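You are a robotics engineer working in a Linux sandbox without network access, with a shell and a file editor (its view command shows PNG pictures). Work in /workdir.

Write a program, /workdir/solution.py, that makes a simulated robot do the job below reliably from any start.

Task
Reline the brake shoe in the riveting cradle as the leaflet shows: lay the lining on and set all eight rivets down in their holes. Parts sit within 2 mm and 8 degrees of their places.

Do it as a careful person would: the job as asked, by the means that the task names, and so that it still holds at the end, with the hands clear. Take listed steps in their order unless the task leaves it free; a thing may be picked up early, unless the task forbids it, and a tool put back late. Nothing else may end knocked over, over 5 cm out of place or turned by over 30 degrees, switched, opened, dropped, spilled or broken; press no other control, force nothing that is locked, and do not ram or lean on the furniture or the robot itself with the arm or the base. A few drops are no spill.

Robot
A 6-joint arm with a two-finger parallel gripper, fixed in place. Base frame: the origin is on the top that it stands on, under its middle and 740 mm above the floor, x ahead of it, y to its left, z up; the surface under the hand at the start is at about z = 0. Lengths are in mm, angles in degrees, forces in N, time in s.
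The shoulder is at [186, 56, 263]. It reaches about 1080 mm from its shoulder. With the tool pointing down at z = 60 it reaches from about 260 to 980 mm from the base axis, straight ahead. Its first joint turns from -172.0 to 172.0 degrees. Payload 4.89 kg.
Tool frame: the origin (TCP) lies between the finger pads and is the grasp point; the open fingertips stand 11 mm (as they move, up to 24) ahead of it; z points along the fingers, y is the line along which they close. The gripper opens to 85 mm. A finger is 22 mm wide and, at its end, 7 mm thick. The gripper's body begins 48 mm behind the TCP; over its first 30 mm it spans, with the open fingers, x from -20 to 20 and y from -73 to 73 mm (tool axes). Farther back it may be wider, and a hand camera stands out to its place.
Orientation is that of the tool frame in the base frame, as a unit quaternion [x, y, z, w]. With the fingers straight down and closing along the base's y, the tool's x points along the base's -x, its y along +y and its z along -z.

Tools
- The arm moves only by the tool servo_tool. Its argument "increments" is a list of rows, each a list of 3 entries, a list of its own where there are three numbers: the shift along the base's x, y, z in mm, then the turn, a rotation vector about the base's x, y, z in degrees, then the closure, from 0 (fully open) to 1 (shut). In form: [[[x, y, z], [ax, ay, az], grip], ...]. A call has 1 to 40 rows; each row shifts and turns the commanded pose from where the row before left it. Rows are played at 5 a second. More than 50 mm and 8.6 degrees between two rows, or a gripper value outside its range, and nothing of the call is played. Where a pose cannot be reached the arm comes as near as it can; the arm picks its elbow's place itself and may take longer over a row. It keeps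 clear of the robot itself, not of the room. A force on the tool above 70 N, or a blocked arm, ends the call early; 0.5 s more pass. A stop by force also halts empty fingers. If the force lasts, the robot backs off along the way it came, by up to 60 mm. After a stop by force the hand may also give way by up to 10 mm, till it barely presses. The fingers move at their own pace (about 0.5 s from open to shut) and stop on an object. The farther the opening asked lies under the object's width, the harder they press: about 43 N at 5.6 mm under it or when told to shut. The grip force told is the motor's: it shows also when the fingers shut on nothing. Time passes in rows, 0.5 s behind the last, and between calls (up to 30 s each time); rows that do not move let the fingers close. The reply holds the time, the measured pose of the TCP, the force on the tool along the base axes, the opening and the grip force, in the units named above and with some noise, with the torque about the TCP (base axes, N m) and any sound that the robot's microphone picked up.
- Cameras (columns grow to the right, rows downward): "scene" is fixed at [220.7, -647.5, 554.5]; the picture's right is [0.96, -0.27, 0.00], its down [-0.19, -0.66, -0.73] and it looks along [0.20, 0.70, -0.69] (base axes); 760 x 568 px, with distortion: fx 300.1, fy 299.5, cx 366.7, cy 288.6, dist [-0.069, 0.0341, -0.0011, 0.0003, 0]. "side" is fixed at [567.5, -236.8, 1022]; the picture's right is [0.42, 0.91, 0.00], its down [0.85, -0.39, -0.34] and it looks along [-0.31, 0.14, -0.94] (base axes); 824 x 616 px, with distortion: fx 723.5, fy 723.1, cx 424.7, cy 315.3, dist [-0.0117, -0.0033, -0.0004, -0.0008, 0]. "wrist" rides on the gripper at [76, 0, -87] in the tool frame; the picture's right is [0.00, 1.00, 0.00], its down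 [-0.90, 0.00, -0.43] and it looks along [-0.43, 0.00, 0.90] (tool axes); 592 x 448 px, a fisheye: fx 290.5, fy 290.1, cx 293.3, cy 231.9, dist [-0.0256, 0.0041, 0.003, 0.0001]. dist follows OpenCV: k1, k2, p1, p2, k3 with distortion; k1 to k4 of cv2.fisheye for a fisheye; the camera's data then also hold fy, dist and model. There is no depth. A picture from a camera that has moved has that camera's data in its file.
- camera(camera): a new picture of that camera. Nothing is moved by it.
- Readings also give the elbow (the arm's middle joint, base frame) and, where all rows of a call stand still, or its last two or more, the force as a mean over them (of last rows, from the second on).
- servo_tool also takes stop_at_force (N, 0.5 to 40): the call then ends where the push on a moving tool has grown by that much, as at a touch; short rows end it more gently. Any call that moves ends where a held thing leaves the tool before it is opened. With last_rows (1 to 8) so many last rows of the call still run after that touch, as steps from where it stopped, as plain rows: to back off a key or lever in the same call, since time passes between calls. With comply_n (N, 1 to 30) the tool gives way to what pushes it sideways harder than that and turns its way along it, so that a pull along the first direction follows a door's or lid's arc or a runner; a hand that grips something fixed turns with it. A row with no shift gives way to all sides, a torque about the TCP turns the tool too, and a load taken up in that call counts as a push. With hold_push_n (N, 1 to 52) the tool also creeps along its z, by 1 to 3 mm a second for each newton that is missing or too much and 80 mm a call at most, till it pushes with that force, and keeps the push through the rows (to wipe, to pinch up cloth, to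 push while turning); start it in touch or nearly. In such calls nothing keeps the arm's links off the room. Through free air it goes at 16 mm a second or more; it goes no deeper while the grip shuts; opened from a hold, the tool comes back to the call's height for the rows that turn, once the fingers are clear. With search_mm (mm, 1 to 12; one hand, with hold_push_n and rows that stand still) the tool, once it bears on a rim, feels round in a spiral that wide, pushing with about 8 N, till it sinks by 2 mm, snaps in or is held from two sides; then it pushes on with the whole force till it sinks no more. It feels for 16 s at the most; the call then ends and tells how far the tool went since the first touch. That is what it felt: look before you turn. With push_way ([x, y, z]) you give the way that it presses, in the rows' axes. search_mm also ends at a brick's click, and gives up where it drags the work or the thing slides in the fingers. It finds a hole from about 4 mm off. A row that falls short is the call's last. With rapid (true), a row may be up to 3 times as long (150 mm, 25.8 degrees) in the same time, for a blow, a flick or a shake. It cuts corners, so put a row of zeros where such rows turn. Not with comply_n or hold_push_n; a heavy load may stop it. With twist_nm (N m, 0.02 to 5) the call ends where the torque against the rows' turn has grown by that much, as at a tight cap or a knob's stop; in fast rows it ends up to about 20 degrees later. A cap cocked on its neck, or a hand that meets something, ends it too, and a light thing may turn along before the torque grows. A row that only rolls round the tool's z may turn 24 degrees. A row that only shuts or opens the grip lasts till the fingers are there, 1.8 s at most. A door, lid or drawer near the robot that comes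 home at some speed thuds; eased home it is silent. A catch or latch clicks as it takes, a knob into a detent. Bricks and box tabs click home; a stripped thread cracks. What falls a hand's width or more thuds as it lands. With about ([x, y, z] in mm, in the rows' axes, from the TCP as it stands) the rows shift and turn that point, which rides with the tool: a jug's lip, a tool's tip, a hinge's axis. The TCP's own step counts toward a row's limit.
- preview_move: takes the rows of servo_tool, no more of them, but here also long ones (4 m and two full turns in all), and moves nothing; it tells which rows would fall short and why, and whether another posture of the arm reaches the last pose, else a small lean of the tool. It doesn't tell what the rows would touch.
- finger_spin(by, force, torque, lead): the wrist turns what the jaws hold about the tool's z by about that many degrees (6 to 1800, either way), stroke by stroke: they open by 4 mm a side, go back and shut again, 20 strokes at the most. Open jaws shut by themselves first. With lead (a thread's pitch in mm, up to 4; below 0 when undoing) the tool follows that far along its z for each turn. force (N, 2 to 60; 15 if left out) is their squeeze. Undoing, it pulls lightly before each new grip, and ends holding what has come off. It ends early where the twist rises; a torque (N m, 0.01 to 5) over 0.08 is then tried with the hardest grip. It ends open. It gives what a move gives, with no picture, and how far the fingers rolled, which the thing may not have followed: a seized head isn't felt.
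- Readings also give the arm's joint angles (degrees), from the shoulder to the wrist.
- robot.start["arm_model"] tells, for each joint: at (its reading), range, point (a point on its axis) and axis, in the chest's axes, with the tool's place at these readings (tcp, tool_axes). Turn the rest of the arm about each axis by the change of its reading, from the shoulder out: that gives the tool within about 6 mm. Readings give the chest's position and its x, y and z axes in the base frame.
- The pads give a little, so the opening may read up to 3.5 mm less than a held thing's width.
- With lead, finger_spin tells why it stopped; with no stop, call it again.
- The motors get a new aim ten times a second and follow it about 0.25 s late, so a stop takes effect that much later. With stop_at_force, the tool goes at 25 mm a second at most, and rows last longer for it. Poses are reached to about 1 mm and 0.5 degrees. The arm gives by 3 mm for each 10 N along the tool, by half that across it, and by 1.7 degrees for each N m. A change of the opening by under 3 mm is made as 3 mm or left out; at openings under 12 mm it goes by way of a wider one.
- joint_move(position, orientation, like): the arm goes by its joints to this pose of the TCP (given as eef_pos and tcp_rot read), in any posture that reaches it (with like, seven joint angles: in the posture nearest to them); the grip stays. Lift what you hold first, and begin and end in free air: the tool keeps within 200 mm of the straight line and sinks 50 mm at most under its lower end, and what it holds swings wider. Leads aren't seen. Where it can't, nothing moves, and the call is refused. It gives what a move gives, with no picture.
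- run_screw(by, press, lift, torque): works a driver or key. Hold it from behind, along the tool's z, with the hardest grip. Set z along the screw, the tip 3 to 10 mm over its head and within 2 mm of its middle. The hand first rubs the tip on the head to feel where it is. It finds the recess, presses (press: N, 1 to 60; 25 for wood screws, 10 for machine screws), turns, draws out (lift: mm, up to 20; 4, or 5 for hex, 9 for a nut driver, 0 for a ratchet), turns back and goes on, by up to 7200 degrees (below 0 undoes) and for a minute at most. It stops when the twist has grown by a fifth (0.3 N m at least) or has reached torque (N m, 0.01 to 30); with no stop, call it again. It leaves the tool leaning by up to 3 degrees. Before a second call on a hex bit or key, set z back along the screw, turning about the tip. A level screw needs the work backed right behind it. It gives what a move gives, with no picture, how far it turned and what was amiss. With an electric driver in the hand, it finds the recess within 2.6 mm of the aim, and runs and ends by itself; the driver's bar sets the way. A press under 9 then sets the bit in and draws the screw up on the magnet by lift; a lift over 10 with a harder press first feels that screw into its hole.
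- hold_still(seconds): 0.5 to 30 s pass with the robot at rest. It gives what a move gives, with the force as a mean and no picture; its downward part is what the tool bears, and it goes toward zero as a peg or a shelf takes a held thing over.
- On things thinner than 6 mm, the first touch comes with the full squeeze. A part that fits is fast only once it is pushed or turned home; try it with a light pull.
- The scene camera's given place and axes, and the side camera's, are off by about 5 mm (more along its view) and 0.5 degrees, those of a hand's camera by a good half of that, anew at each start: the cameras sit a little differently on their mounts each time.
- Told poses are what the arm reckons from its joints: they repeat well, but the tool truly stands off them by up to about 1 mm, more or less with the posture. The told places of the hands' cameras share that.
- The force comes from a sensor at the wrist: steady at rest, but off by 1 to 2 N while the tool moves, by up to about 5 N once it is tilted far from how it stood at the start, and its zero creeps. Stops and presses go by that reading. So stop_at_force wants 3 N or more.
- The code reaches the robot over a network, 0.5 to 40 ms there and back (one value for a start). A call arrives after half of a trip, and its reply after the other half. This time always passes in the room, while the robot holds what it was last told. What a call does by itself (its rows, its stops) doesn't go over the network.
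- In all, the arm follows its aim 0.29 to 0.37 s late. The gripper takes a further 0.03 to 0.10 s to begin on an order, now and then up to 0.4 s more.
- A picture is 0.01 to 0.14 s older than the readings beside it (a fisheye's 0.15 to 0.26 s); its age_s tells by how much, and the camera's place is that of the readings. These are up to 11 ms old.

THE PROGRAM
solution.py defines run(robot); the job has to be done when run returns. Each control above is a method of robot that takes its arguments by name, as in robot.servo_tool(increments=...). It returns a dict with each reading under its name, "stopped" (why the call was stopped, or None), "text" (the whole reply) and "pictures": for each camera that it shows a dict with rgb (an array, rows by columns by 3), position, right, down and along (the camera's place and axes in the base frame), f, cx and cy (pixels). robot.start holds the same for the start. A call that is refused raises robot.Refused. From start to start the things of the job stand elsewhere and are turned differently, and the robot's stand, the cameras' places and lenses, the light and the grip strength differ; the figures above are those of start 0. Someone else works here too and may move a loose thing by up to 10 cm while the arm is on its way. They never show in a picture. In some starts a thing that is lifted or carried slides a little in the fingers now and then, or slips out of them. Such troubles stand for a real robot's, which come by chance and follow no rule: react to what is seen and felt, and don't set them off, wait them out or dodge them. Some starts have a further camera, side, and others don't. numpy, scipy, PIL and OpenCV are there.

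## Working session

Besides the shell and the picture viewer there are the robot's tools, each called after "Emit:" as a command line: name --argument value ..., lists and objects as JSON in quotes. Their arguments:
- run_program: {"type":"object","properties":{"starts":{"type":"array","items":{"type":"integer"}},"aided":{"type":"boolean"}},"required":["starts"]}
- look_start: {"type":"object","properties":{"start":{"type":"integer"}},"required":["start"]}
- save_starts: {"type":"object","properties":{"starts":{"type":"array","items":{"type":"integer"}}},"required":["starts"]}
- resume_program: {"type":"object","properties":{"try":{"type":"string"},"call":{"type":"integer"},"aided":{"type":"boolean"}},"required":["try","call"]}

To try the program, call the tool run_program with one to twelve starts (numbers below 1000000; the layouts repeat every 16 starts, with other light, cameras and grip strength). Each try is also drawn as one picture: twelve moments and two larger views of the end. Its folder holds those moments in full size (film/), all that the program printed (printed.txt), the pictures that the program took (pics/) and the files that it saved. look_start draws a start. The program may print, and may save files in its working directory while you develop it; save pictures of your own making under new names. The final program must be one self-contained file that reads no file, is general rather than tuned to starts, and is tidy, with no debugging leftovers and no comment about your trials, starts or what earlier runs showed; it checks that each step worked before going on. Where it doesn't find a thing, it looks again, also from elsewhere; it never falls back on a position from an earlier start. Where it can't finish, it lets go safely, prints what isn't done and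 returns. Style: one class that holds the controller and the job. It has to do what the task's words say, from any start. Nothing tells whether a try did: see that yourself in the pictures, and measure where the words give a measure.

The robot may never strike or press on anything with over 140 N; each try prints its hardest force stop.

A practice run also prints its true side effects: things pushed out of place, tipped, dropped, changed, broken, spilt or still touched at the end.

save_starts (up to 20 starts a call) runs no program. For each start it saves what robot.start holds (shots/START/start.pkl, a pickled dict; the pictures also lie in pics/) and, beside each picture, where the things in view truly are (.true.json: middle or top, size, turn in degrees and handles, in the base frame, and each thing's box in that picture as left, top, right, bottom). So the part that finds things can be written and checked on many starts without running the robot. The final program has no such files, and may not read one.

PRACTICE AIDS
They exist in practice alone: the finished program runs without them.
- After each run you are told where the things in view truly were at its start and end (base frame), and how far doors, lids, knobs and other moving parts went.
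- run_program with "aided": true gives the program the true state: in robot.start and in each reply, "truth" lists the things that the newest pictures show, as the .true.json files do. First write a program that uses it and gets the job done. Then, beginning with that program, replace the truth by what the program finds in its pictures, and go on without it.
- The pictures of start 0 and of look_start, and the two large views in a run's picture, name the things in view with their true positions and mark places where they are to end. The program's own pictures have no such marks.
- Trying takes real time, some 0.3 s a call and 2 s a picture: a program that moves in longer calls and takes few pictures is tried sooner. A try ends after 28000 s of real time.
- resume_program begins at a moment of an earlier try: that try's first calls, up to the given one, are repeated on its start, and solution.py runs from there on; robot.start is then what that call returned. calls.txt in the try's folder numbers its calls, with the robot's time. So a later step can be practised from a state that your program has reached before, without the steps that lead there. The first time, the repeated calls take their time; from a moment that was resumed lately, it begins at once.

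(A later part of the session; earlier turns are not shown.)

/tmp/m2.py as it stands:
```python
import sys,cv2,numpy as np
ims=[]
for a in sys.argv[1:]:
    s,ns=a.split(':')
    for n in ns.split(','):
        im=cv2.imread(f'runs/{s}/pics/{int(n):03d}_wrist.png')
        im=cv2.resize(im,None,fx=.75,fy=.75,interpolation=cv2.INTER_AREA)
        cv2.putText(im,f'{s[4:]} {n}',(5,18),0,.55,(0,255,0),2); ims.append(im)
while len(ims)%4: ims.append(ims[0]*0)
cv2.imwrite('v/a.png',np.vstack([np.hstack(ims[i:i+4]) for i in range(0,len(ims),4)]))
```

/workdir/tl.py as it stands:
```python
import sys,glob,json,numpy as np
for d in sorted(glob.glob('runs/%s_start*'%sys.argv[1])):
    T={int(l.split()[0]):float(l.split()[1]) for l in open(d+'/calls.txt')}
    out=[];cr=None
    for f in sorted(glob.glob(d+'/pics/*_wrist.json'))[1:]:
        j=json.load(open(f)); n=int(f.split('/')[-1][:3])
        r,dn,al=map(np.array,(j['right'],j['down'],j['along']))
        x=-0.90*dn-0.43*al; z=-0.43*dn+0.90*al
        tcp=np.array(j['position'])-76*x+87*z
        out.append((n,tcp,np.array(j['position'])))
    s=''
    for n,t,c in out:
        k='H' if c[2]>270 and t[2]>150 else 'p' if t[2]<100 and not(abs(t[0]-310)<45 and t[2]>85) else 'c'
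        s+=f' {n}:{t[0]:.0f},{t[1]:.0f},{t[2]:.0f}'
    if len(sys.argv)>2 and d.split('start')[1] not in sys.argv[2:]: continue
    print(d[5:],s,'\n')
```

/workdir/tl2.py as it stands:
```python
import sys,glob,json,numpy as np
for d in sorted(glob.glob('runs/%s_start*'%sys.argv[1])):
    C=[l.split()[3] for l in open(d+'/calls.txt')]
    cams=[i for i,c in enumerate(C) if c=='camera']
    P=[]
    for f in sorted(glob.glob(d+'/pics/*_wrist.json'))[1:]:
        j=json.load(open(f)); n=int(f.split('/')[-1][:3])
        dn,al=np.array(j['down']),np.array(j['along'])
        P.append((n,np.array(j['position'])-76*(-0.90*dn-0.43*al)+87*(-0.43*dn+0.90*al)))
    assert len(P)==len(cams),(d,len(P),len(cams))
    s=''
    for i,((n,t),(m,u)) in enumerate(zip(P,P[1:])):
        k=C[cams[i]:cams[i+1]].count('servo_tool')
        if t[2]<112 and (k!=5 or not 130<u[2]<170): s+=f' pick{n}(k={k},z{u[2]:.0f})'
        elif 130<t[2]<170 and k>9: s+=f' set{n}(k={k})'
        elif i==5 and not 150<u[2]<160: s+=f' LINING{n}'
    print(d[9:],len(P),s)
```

View /workdir/v/a.png

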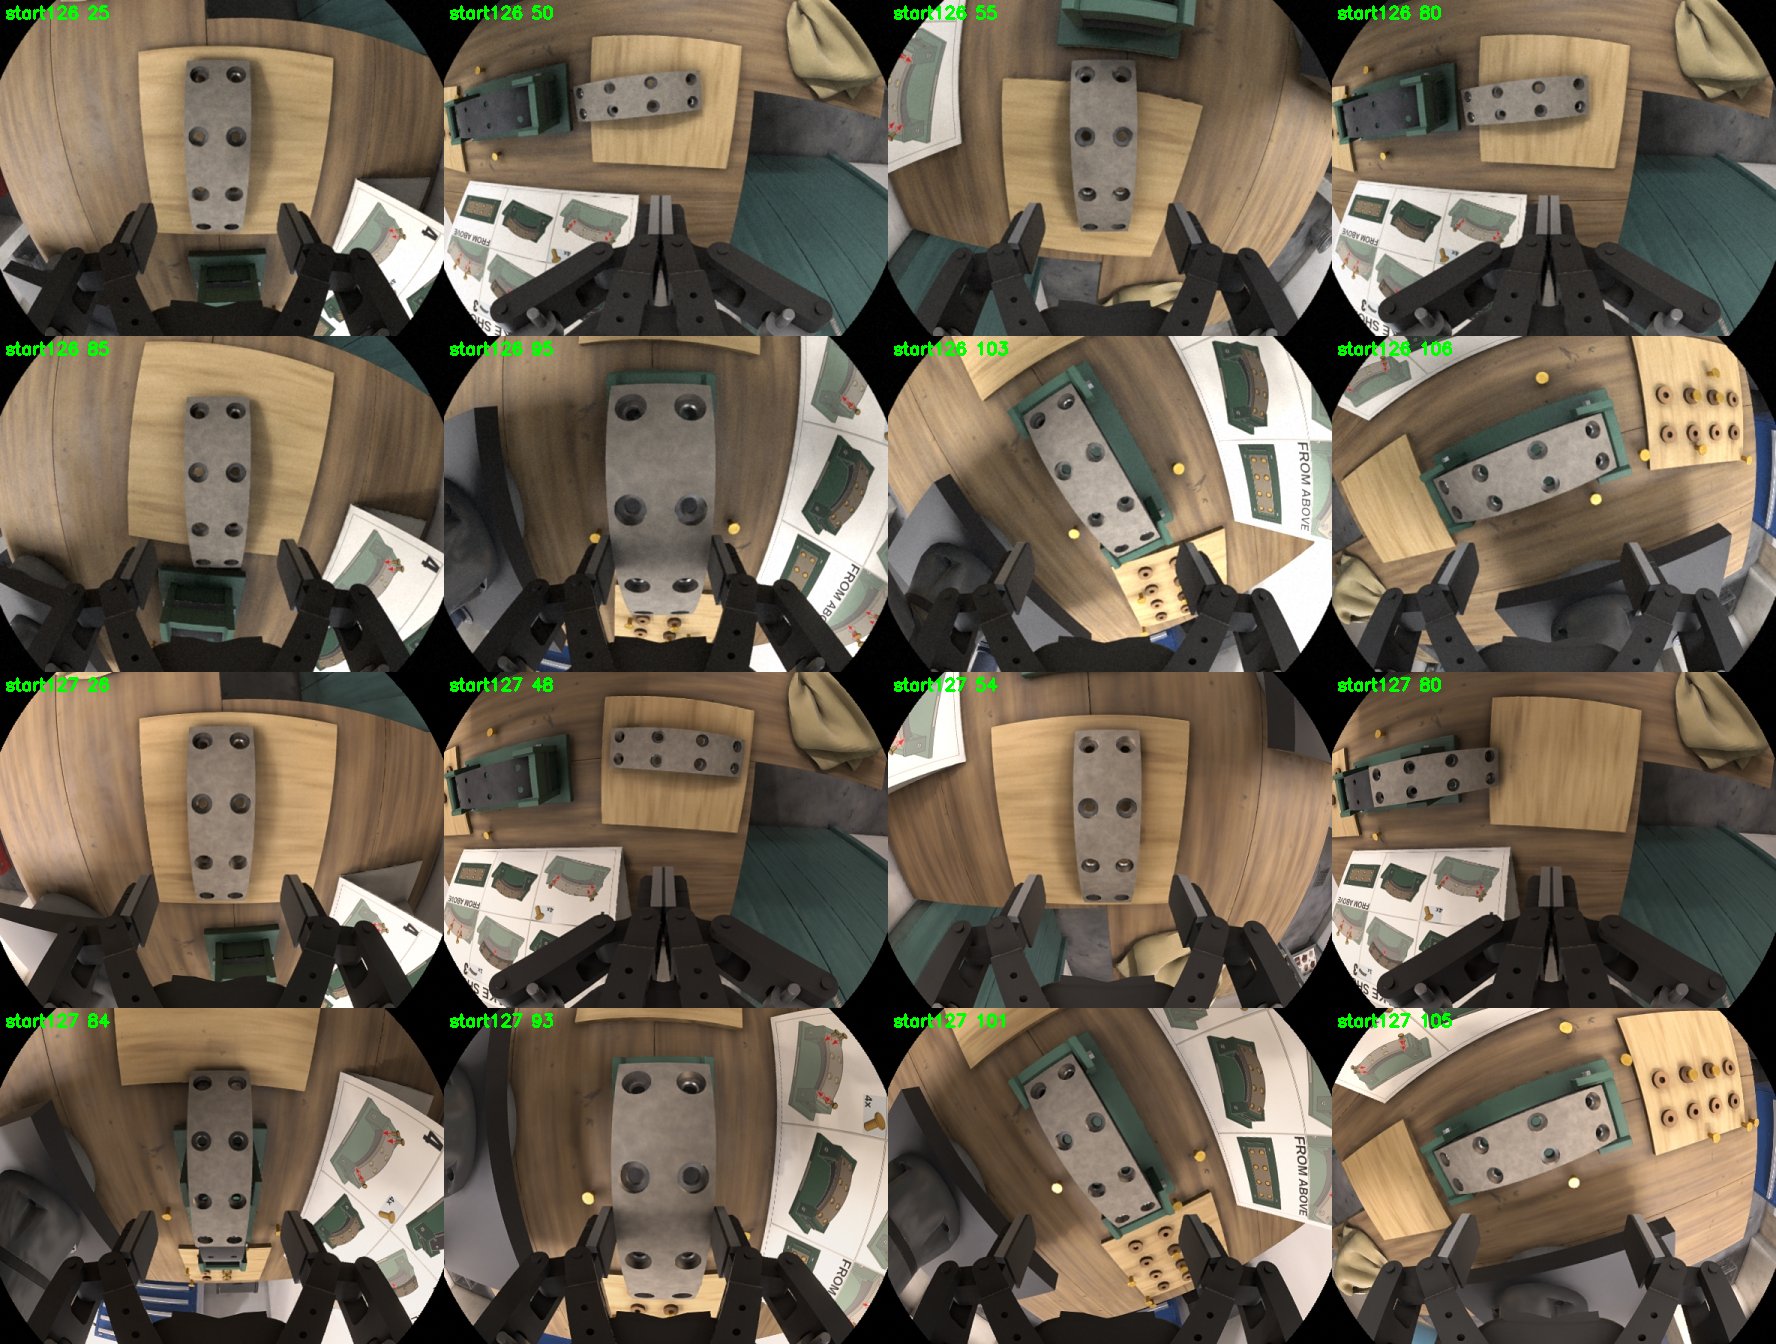

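```bash
cd /workdir && for r in 027 028 036 037 038 039 046 051; do python3 tl2.py $r | grep LINING | cut -c1-80 | sed "s/^/$r /"; done; grep -n "def take" -A45 solution.py; grep -n "def play" -A60 solution.py | head -120
```

```text
028 start46 47  LINING25
036 start64 52  LINING26 pick218(k=1,z128)
039 start97 68  LINING25 pick163(k=6,z202) pick215(k=6,z127) pick235(k=6,z126) pick2
051 start126 62  LINING25 pick147(k=5,z124)
051 start127 60  LINING26 pick201(k=1,z126) pick250(k=1,z126)
1384:    def take_stock(self):
1385-        """See anew where the leaflet, the boards and the cradle with its lining stand."""
1386-        views = self.look_down(((250, -20), (0, -20), (-250, -20)), 340)
1387-        self.map_bench(views)
1388-        cradle = locate(views, cradle_pattern(), self.cradle[:3, 3], 250)[0] @ shift(z=SHOE_CROWN)
1389-        cradle = cradle @ turn(z=180 * (cradle[:3, 0] @ self.cradle[:3, 0] < 0))
1390-        laid = inverse(self.cradle) @ self.lining
1391-        sights = [(view, lining_outline()) for view in views]
1392-        guess = best_nudge(sights, cradle @ laid, (8, 8, 0, 0, 0, 4), 2.0)
1393-        lining, support = fit(sights, guess, (2, 2, 0, 0, 0, 1))
1394-        move, spin = map(np.linalg.norm, difference(self.lining, lining))
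1395-        self.lining_laid = support > 0.45
1396-        if not self.lining_laid:
1397-            raise Trouble("the lining is no longer seen on the shoe")
1398-        if move > 5 or spin > 1.5:
1399-            self.cradle, self.lining = lining @ inverse(laid), lining
1400-        self.upset = False
1401-
1402-    def grounds_at(self, point):
1403-        """The heights of what a rivet can rest on near this place."""
1404-        tops = [(board, half, BOARD_TOP) for board, half, _ in self.boards]
1405-        tops.append((self.cradle, CRADLE_BASE[:2], CRADLE_BASE[2]))
1406-        for pose, half, top in tops:
1407-            beyond = (np.abs(carry(inverse(pose), point)[:2]) - half).max()
1408-            if beyond < 10:
1409-                return [top] if beyond < -10 else [0.0, top]
1410-        return [0.0]
1411-
1412-    def can_rest(self, pose):
1413-        """Whether a rivet can have this pose; only in the lining may its head be sunk."""
1414-        ends = carry(pose, [(0, 0, -HEAD_THICK / 2), (0, 0, -RIVET_LENGTH)])
1415-        head, tip = self.distance(ends)
1416-        return (max(head, tip) if ends[0, 2] > 60 else head) > -2 and ends[1, 2] > -3
1417-
1418-    def note_rivets(self, views, centre, reach, close):
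1419-        """Replace what is known of the loose rivets in a square by what the views show there.
1420-
1421-        Close views also show rivets that lean on something or lie on the cradle.
1422-        """
1423-        def inside(point):
1424-            return np.abs(point[:2] - centre[:2]).max() < reach and best_views(views, point)
1425-
1426-        def on_bench(point):
1427-            along, across, _ = carry(inverse(self.leaflet), point)
1428-            in_cradle = np.abs(carry(inverse(self.cradle), point)[:2]) < (108, 33)
1429-            return across < (0 if abs(along) < LEAFLET_HALF[0] else 190) and not in_cradle.all()
--
1500:    def take(self, grasp, part, widths, run_up, way):
1501-        """Go down round a part, shut the fingers on it and lift it this way."""
1502-        self.line(grasp @ shift(z=-run_up), rest=3)
1503-        unloaded = self.load()
1504-        self.line(self.lag() @ grasp, 4, stop_at_force=8)
1505-        if np.linalg.norm(difference(self.pose(), grasp)[0]) > 3:
1506-            raise Trouble("the fingers met something on the way to a part")
1507-        opening, width = self.opening, self.grip(0.0)
1508-        if not widths[0] < width < widths[1]:
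1509-            self.grip(opening)
1510-            raise Trouble("the part is not between the fingers")
1511-        self.held = Held(inverse(grasp) @ part, width)
1512-        gripping = self.aim
1513-        self.line(shift(*way * 35) @ gripping, 8, rest=3)
1514-        if self.held.is_rivet() and self.load() - unloaded > 2.2:
1515-            self.upset = True
1516-            self.line(gripping, 4, stop_at_force=12)
1517-            self.let_go(opening, -grasp[:3, 2])
1518-            raise Trouble("the fingers have caught more than the part")
1519-
1520-    def present(self, plan):
1521-        """Bring the held part before a place; the plan gives the ways there and their costs.
1522-
1523-        Gives the hand's goal and, if a rivet was made out in the fingers, the view of it.
1524-        """
1525-        for _ in range(3):
1526-            ways, costs = plan()
1527-            goal = ways[self.travel(ways, costs)][1]
1528-            if not self.held.is_rivet():
1529-                break
1530-            view = self.look()
1531-            seen, match = held_rivet(view, self.held.pose)
1532-            move, spin = difference(self.held.pose, seen)
1533-            if match < 0.25:
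1534-                break
1535-            better, self.held.pose = goal @ self.held.pose @ inverse(seen), seen
1536-            if (np.linalg.norm(move) < 1.5 and np.linalg.norm(spin) < 6
1537-                    and self.room(better[None], hand_spheres(RELEASE_OPENING))[0] > -3):
1538-                return better, view
1539-        return goal, None
1540-
1541-    def resting_ways(self):
1542-        """Ways to put the held part where the lining lay at first, a rivet as upright as may be.
1543-
1544-        Where the fingers stand out beyond the part, it is let go just above the board.
1545-        """
1060:    def play(self, poses, rest=1, **guard):
1061-        """Run through the poses, a row each. Tell whether a touch ended a guarded move."""
1062-        poses = list(poses) + [poses[-1]] * rest
1063-        for first in range(0, len(poses), 40):
1064-            part = poses[first:first + 40]
1065-            try:
1066-                self.reading = self.robot.servo_tool(increments=self.rows(part), **guard)
1067-            except self.robot.Refused as refusal:
1068-                raise Trouble(f"a move was refused: {refusal}") from refusal
1069-            move, spin = map(np.linalg.norm, difference(part[-1], self.pose()))
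1070-            stopped, astray = self.reading["stopped"], move > 6 or spin > 3
1071-            short = "out of reach" in self.reading["text"]
1072-            self.aim = self.pose() if stopped or astray or short else part[-1]
1073-            if self.held and self.reading["opening"] < self.held.width / 5:
1074-                self.doubts.append(self.aim[:3, 3])
1075-                self.held = None
1076-                raise Trouble("a part slipped out of the fingers")
1077-            if stopped and guard or "hold_push_n" in guard:
1078-                return True
1079-            if stopped or astray or short and (spin > 1.2 or guard and move > 1.5):
1080-                self.upset |= not short
1081-                raise Trouble(stopped or "the arm fell short of its aim")
1082-        return False
1083-
1084-    def line(self, goal, step=15.0, **guard):
1085-        return self.play(between(self.aim, goal, step, 6.0), **guard)
1086-
1087-    def feel_round(self):
1088-        """Press the held part down and feel round in a spiral till it sinks."""
1089-        self.play([self.aim], rest=2, hold_push_n=10, search_mm=4, push_way=[0, 0, -1])
1090-        self.aim = self.pose()
1091-
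1092-    def grip(self, opening):
1093-        self.opening = opening
1094-        self.play([self.aim], rest=3)
1095-        return self.reading["opening"]
1096-
1097-    def let_go(self, opening, way):
1098-        self.held = None
1099-        self.grip(opening)
1100-        self.line(shift(*way * 32) @ self.aim, 8)
1101-
1102-    def solids(self):
1103-        """Everything known to stand on the bench."""
1104-        solids = [part for rivet in self.rivets for part in rivet_solids(rivet.pose)]
1105-        solids += [part for board in self.boards for part in board_solids(*board)]
1106-        if self.cradle is not None:
1107-            solids += cradle_solids(self.cradle)
1108-        if self.lining is not None:
1109-            solids += arch_solids(self.lining, LINING_RADIUS)
1110-        if self.leaflet is not None:
1111-            return solids + leaflet_solids(self.leaflet)
1112-        return solids + [upright_solid(np.eye(4), (-900, 900), (-900, 900), UNKNOWN_HEIGHT)]
1113-
1114-    def distance(self, points):
1115-        """How far points are from the bench and its things."""
1116-        distance = points[..., 2].copy()
1117-        for obstacle in self.solids():
1118-            np.minimum(distance, solid_distance(points, obstacle), out=distance)
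1119-        return distance
1120-
```

```bash
cd /workdir && python3 tl2.py 051 >/dev/null; cat tl2.py; python3 /tmp/m2.py 051_start117:81,84,91,95,107,131,144,147,161,164,171,174,184,194,200,204
```

```text
import sys,glob,json,numpy as np
for d in sorted(glob.glob('runs/%s_start*'%sys.argv[1])):
    C=[l.split()[3] for l in open(d+'/calls.txt')]
    cams=[i for i,c in enumerate(C) if c=='camera']
    P=[]
    for f in sorted(glob.glob(d+'/pics/*_wrist.json'))[1:]:
        j=json.load(open(f)); n=int(f.split('/')[-1][:3])
        dn,al=np.array(j['down']),np.array(j['along'])
        P.append((n,np.array(j['position'])-76*(-0.90*dn-0.43*al)+87*(-0.43*dn+0.90*al)))
    assert len(P)==len(cams),(d,len(P),len(cams))
    s=''
    for i,((n,t),(m,u)) in enumerate(zip(P,P[1:])):
        k=C[cams[i]:cams[i+1]].count('servo_tool')
        if t[2]<112 and (k!=5 or not 130<u[2]<170): s+=f' pick{n}(k={k},z{u[2]:.0f})'
        elif 130<t[2]<170 and k>9: s+=f' set{n}(k={k})'
        elif i==5 and not 150<u[2]<160: s+=f' LINING{n}'
    print(d[9:],len(P),s)
```

View /workdir/v/a.png

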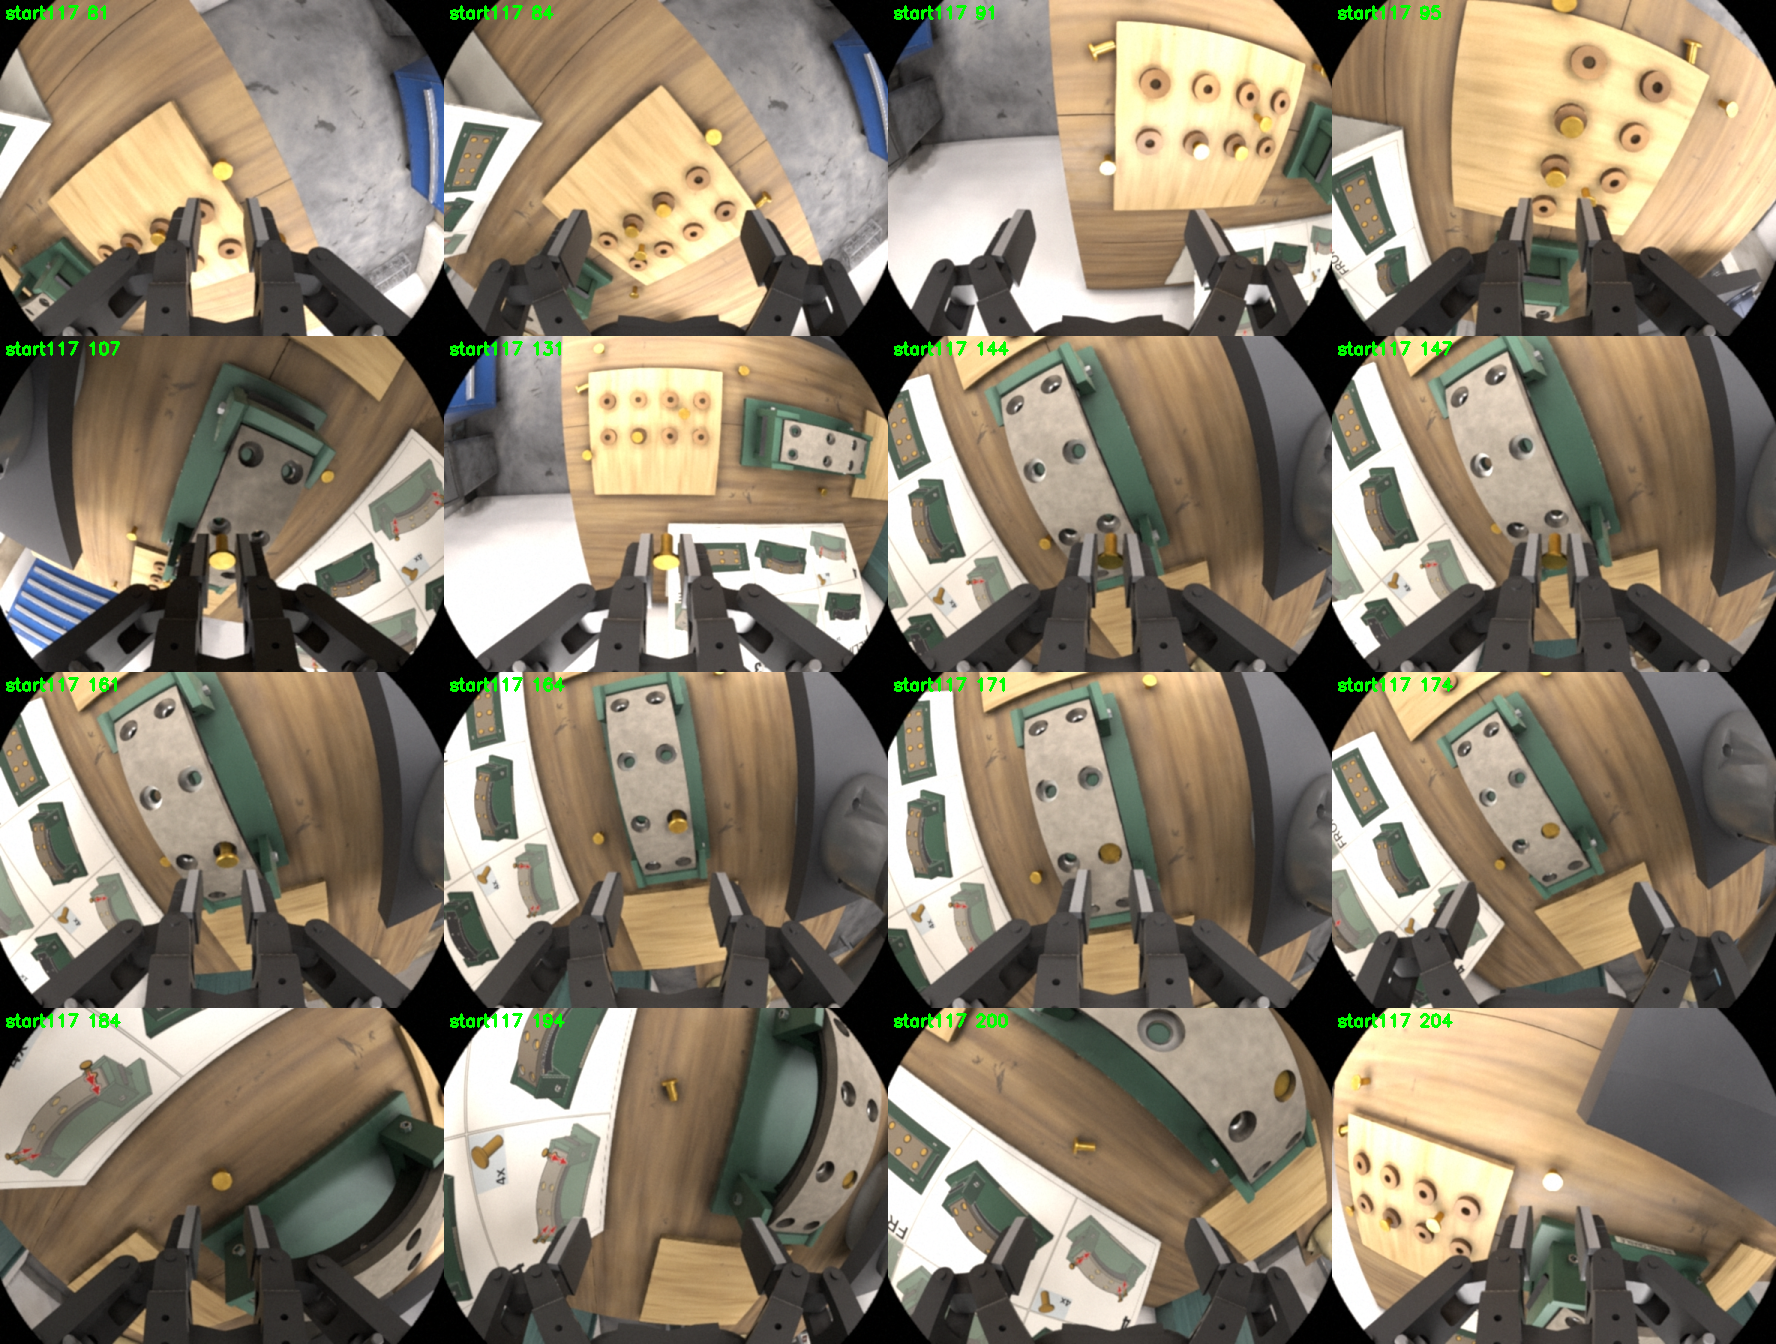

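```bash
cd /workdir && python3 tl.py 051 123 124 | cut -c1-1600; python3 - <<'E'
import glob
for s in (123,124,126,121):
    print(s,[int(f.split('/')[-1][:3]) for f in sorted(glob.glob(f'runs/051_start{s}/pics/*_wrist.png'))])
E
```

```text
051_start123  4:399,-0,380 8:516,19,331 11:325,211,331 15:154,427,330 19:311,202,203 25:51,354,136 35:271,165,156 45:300,164,202 49:266,135,202 53:60,361,203 60:226,329,204 63:244,177,203 66:397,160,203 70:408,15,204 73:545,13,203 77:549,-125,204 83:533,-102,108 92:237,182,159 98:236,182,162 102:202,113,96 109:185,181,138 112:236,117,131 116:231,79,118 119:434,-72,107 127:259,204,159 133:258,203,163 136:505,110,108 144:286,130,158 150:285,127,161 153:508,-16,108 161:309,153,159 167:307,150,162 170:461,-124,95 178:188,229,136 188:185,229,141 191:575,-66,95 199:209,252,138 205:207,251,140 208:475,12,127 211:498,25,127 215:460,-13,119 218:473,16,108 226:334,83,137 231:333,79,139 235:200,115,95 243:358,103,138 248:361,100,140 252:251,156,201 255:266,134,201 

051_start124  4:399,-0,380 8:382,-346,331 11:382,-76,330 15:382,174,331 19:365,-77,202 26:295,184,138 36:310,-76,155 44:311,-90,200 48:280,-98,200 52:300,213,202 59:395,74,202 62:301,-46,202 65:396,-166,202 69:301,-276,203 72:396,-376,202 75:300,-476,202 81:197,-477,95 90:296,-40,159 96:297,-39,162 99:265,-278,107 108:327,-40,159 113:327,-40,161 117:198,-279,95 125:296,-112,158 131:294,-114,163 134:352,-328,107 142:328,-112,159 148:324,-115,161 151:429,-301,108 159:295,26,137 165:294,29,141 168:178,-345,95 177:165,-396,125 180:164,-322,117 184:252,-349,125 187:125,-259,84 198:327,6,137 203:325,8,139 206:391,-350,107 214:297,-181,136 224:295,-179,141 227:353,-372,109 235:327,-180,137 240:327,-180,140 243:310,-90,201 246:279,-98,201 

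123 [0, 4, 8, 11, 15, 19, 25, 35, 45, 49, 53, 60, 63, 66, 70, 73, 77, 83, 92, 98, 102, 109, 112, 116, 119, 127, 133, 136, 144, 150, 153, 161, 167, 170, 178, 188, 191, 199, 205, 208, 211, 215, 218, 226, 231, 235, 243, 248, 252, 255]
124 [0, 4, 8, 11, 15, 19, 26, 36, 44, 48, 52, 59, 62, 65, 69, 72, 75, 81, 90, 96, 99, 108, 113, 117, 125, 131, 134, 142, 148, 151, 159, 165, 168, 177, 180, 184, 187, 198, 203, 206, 214, 224, 227, 235, 240, 243, 246]
126 [0, 4, 8, 11, 15, 19, 25, 40, 43, 47, 50, 55, 70, 73, 76, 80, 85, 95, 103, 106, 112, 115, 119, 122, 125, 128, 132, 135, 138, 141, 147, 155, 158, 161, 164, 168, 171, 174, 182, 187, 191, 198, 204, 207, 215, 220, 224, 231, 237, 240, 248, 253, 256, 264, 269, 273, 280, 285, 289, 296, 301, 305, 308]
121 [0, 5, 8, 12, 15, 19, 26, 36, 46, 49, 53, 60, 63, 66, 70, 73, 76, 82, 91, 115, 118, 122, 128, 131, 139, 143, 146, 152, 158, 166, 171, 175, 182, 188, 191, 199, 204, 207, 215, 221, 224, 232, 239, 245, 252, 256, 261, 264, 267, 271, 274, 281, 287, 290, 293, 296]
```

View /workdir/runs/051_start127/film.png

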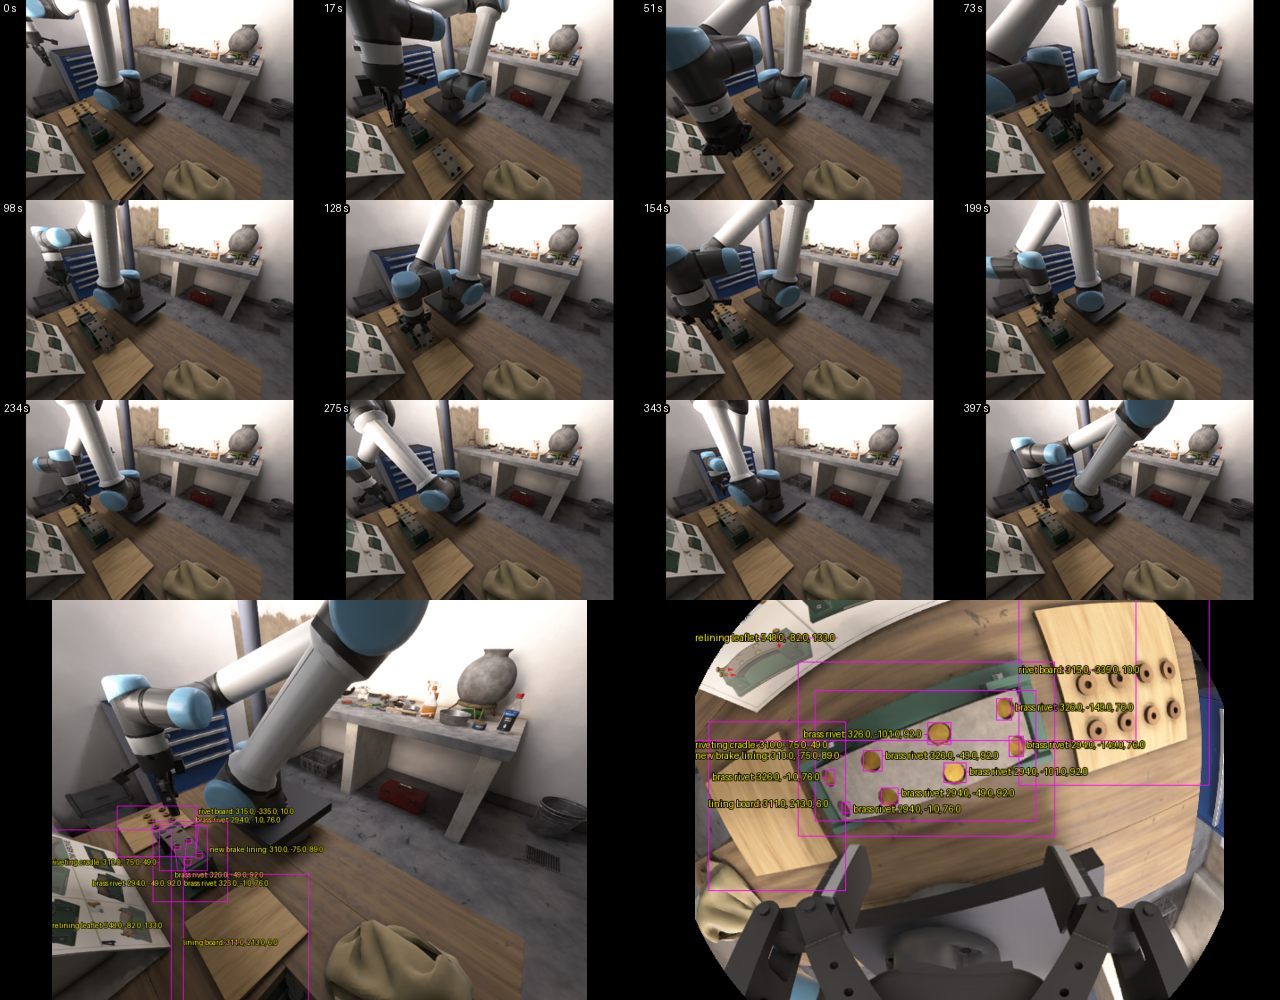

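```bash
cd /workdir && python3 /tmp/m2.py 051_start123:102,109,112,235 051_start124:168,177,180,187 051_start124:198,203,243,246 051_start126:147,155,158,289; awk 'length>100{print FILENAME": "FNR": "length}' solution.py; wc -l solution.py; sed -n 1,30p solution.py; sed -n 1418,1450p solution.py
```

```text
solution.py: 1435: 101
1946 solution.py
"""Reline a brake shoe: lay the lining on the shoe, then set the four inner and four outer rivets.

Lengths are in mm, angles in degrees, forces in N. A pose is a 4 x 4 matrix in the base frame.
The frames of the cradle and the lining have x along the arch and their origin at its crown;
a rivet's frame has its origin on top of the head and z pointing away from the shank.
"""
from contextlib import suppress
from copy import copy
from dataclasses import dataclass
from functools import cache, partial
from itertools import cycle, pairwise, product

import cv2
import numpy as np
from scipy import ndimage
from scipy.spatial.transform import Rotation

# The parts.
SHOE_RADIUS, SHOE_CROWN, SHOE_HALF_WIDTH, SHOE_BORE = 165.0, 98.0, 29.0, 4.3
LINING_RADIUS, LINING_THICK, LINING_HALF_WIDTH, LINING_HALF_ARC = 176.0, 11.0, 28.0, 32.3
LINING_RISE, COUNTERBORE = 40.0, 8.4
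HOLES = [(angle, side) for angle in (-9.0, 9.0, -27.1, 27.1) for side in (-15.8, 15.8)]
HEAD_RADIUS, HEAD_THICK, SHANK_RADIUS, RIVET_LENGTH = 8.0, 3.0, 4.0, 21.0
LYING_TILT, LYING_HEIGHT, SEAT_DEPTH = 77.5, 8.4, 4.4
BOARD_TOP, RIVET_BOARD_HALF, LINING_BOARD_HALF = 12.0, (100.0, 100.0), (110.0, 100.0)
BUSH_RADIUS, BUSH_TOP = 13.0, 20.0
BUSHES = [(x, y) for x in (-69, -23, 23, 69) for y in (-50, 5)]
CRADLE_BASE = (125.0, 55.0, 15.0)
CHEEK, END_STOP = ((72.0, 108.0), (29.0, 39.0), 85.5), ((94.5, 108.0), 81.0)
LEAFLET_HALF, LEAFLET_LEAN, LEAFLET_FOOT = (210.0, 153.0), 30.0, 3.5
    def note_rivets(self, views, centre, reach, close):
        """Replace what is known of the loose rivets in a square by what the views show there.

        Close views also show rivets that lean on something or lie on the cradle.
        """
        def inside(point):
            return np.abs(point[:2] - centre[:2]).max() < reach and best_views(views, point)

        def on_bench(point):
            along, across, _ = carry(inverse(self.leaflet), point)
            in_cradle = np.abs(carry(inverse(self.cradle), point)[:2]) < (108, 33)
            return across < (0 if abs(along) < LEAFLET_HALF[0] else 190) and not in_cradle.all()

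        def judged(new):
            """The better of a find and what was known there; None for one that isn't credible."""
            place = new.pose[:3, 3]
            centred = close and np.linalg.norm((place - centre)[:2]) < 40
            if not self.can_rest(new.pose) or centred and new.score < DUBIOUS_RIVET and not self.lap:
                return None
            new.sure = centred or new.score > FAIR_RIVET and (close or new.pose[2, 2] > 0.9)
            for old in known:
                if np.linalg.norm(old.pose[:3, 3] - place) < 5:
                    new.misses = old.misses
                    return old if old.sure and not new.sure else new
            return new

        known, self.rivets = self.rivets, []
        for index in np.flatnonzero(self.seated):
            views = without_rivet(views, self.hole(index) @ shift(z=-2))
        found = [rivet_near(views, spot, self.grounds_at(spot))
                 for spot in filter(on_bench, brass_spots(views, centre, reach))]
        if close and len(views) > 1:
            rest = views
```

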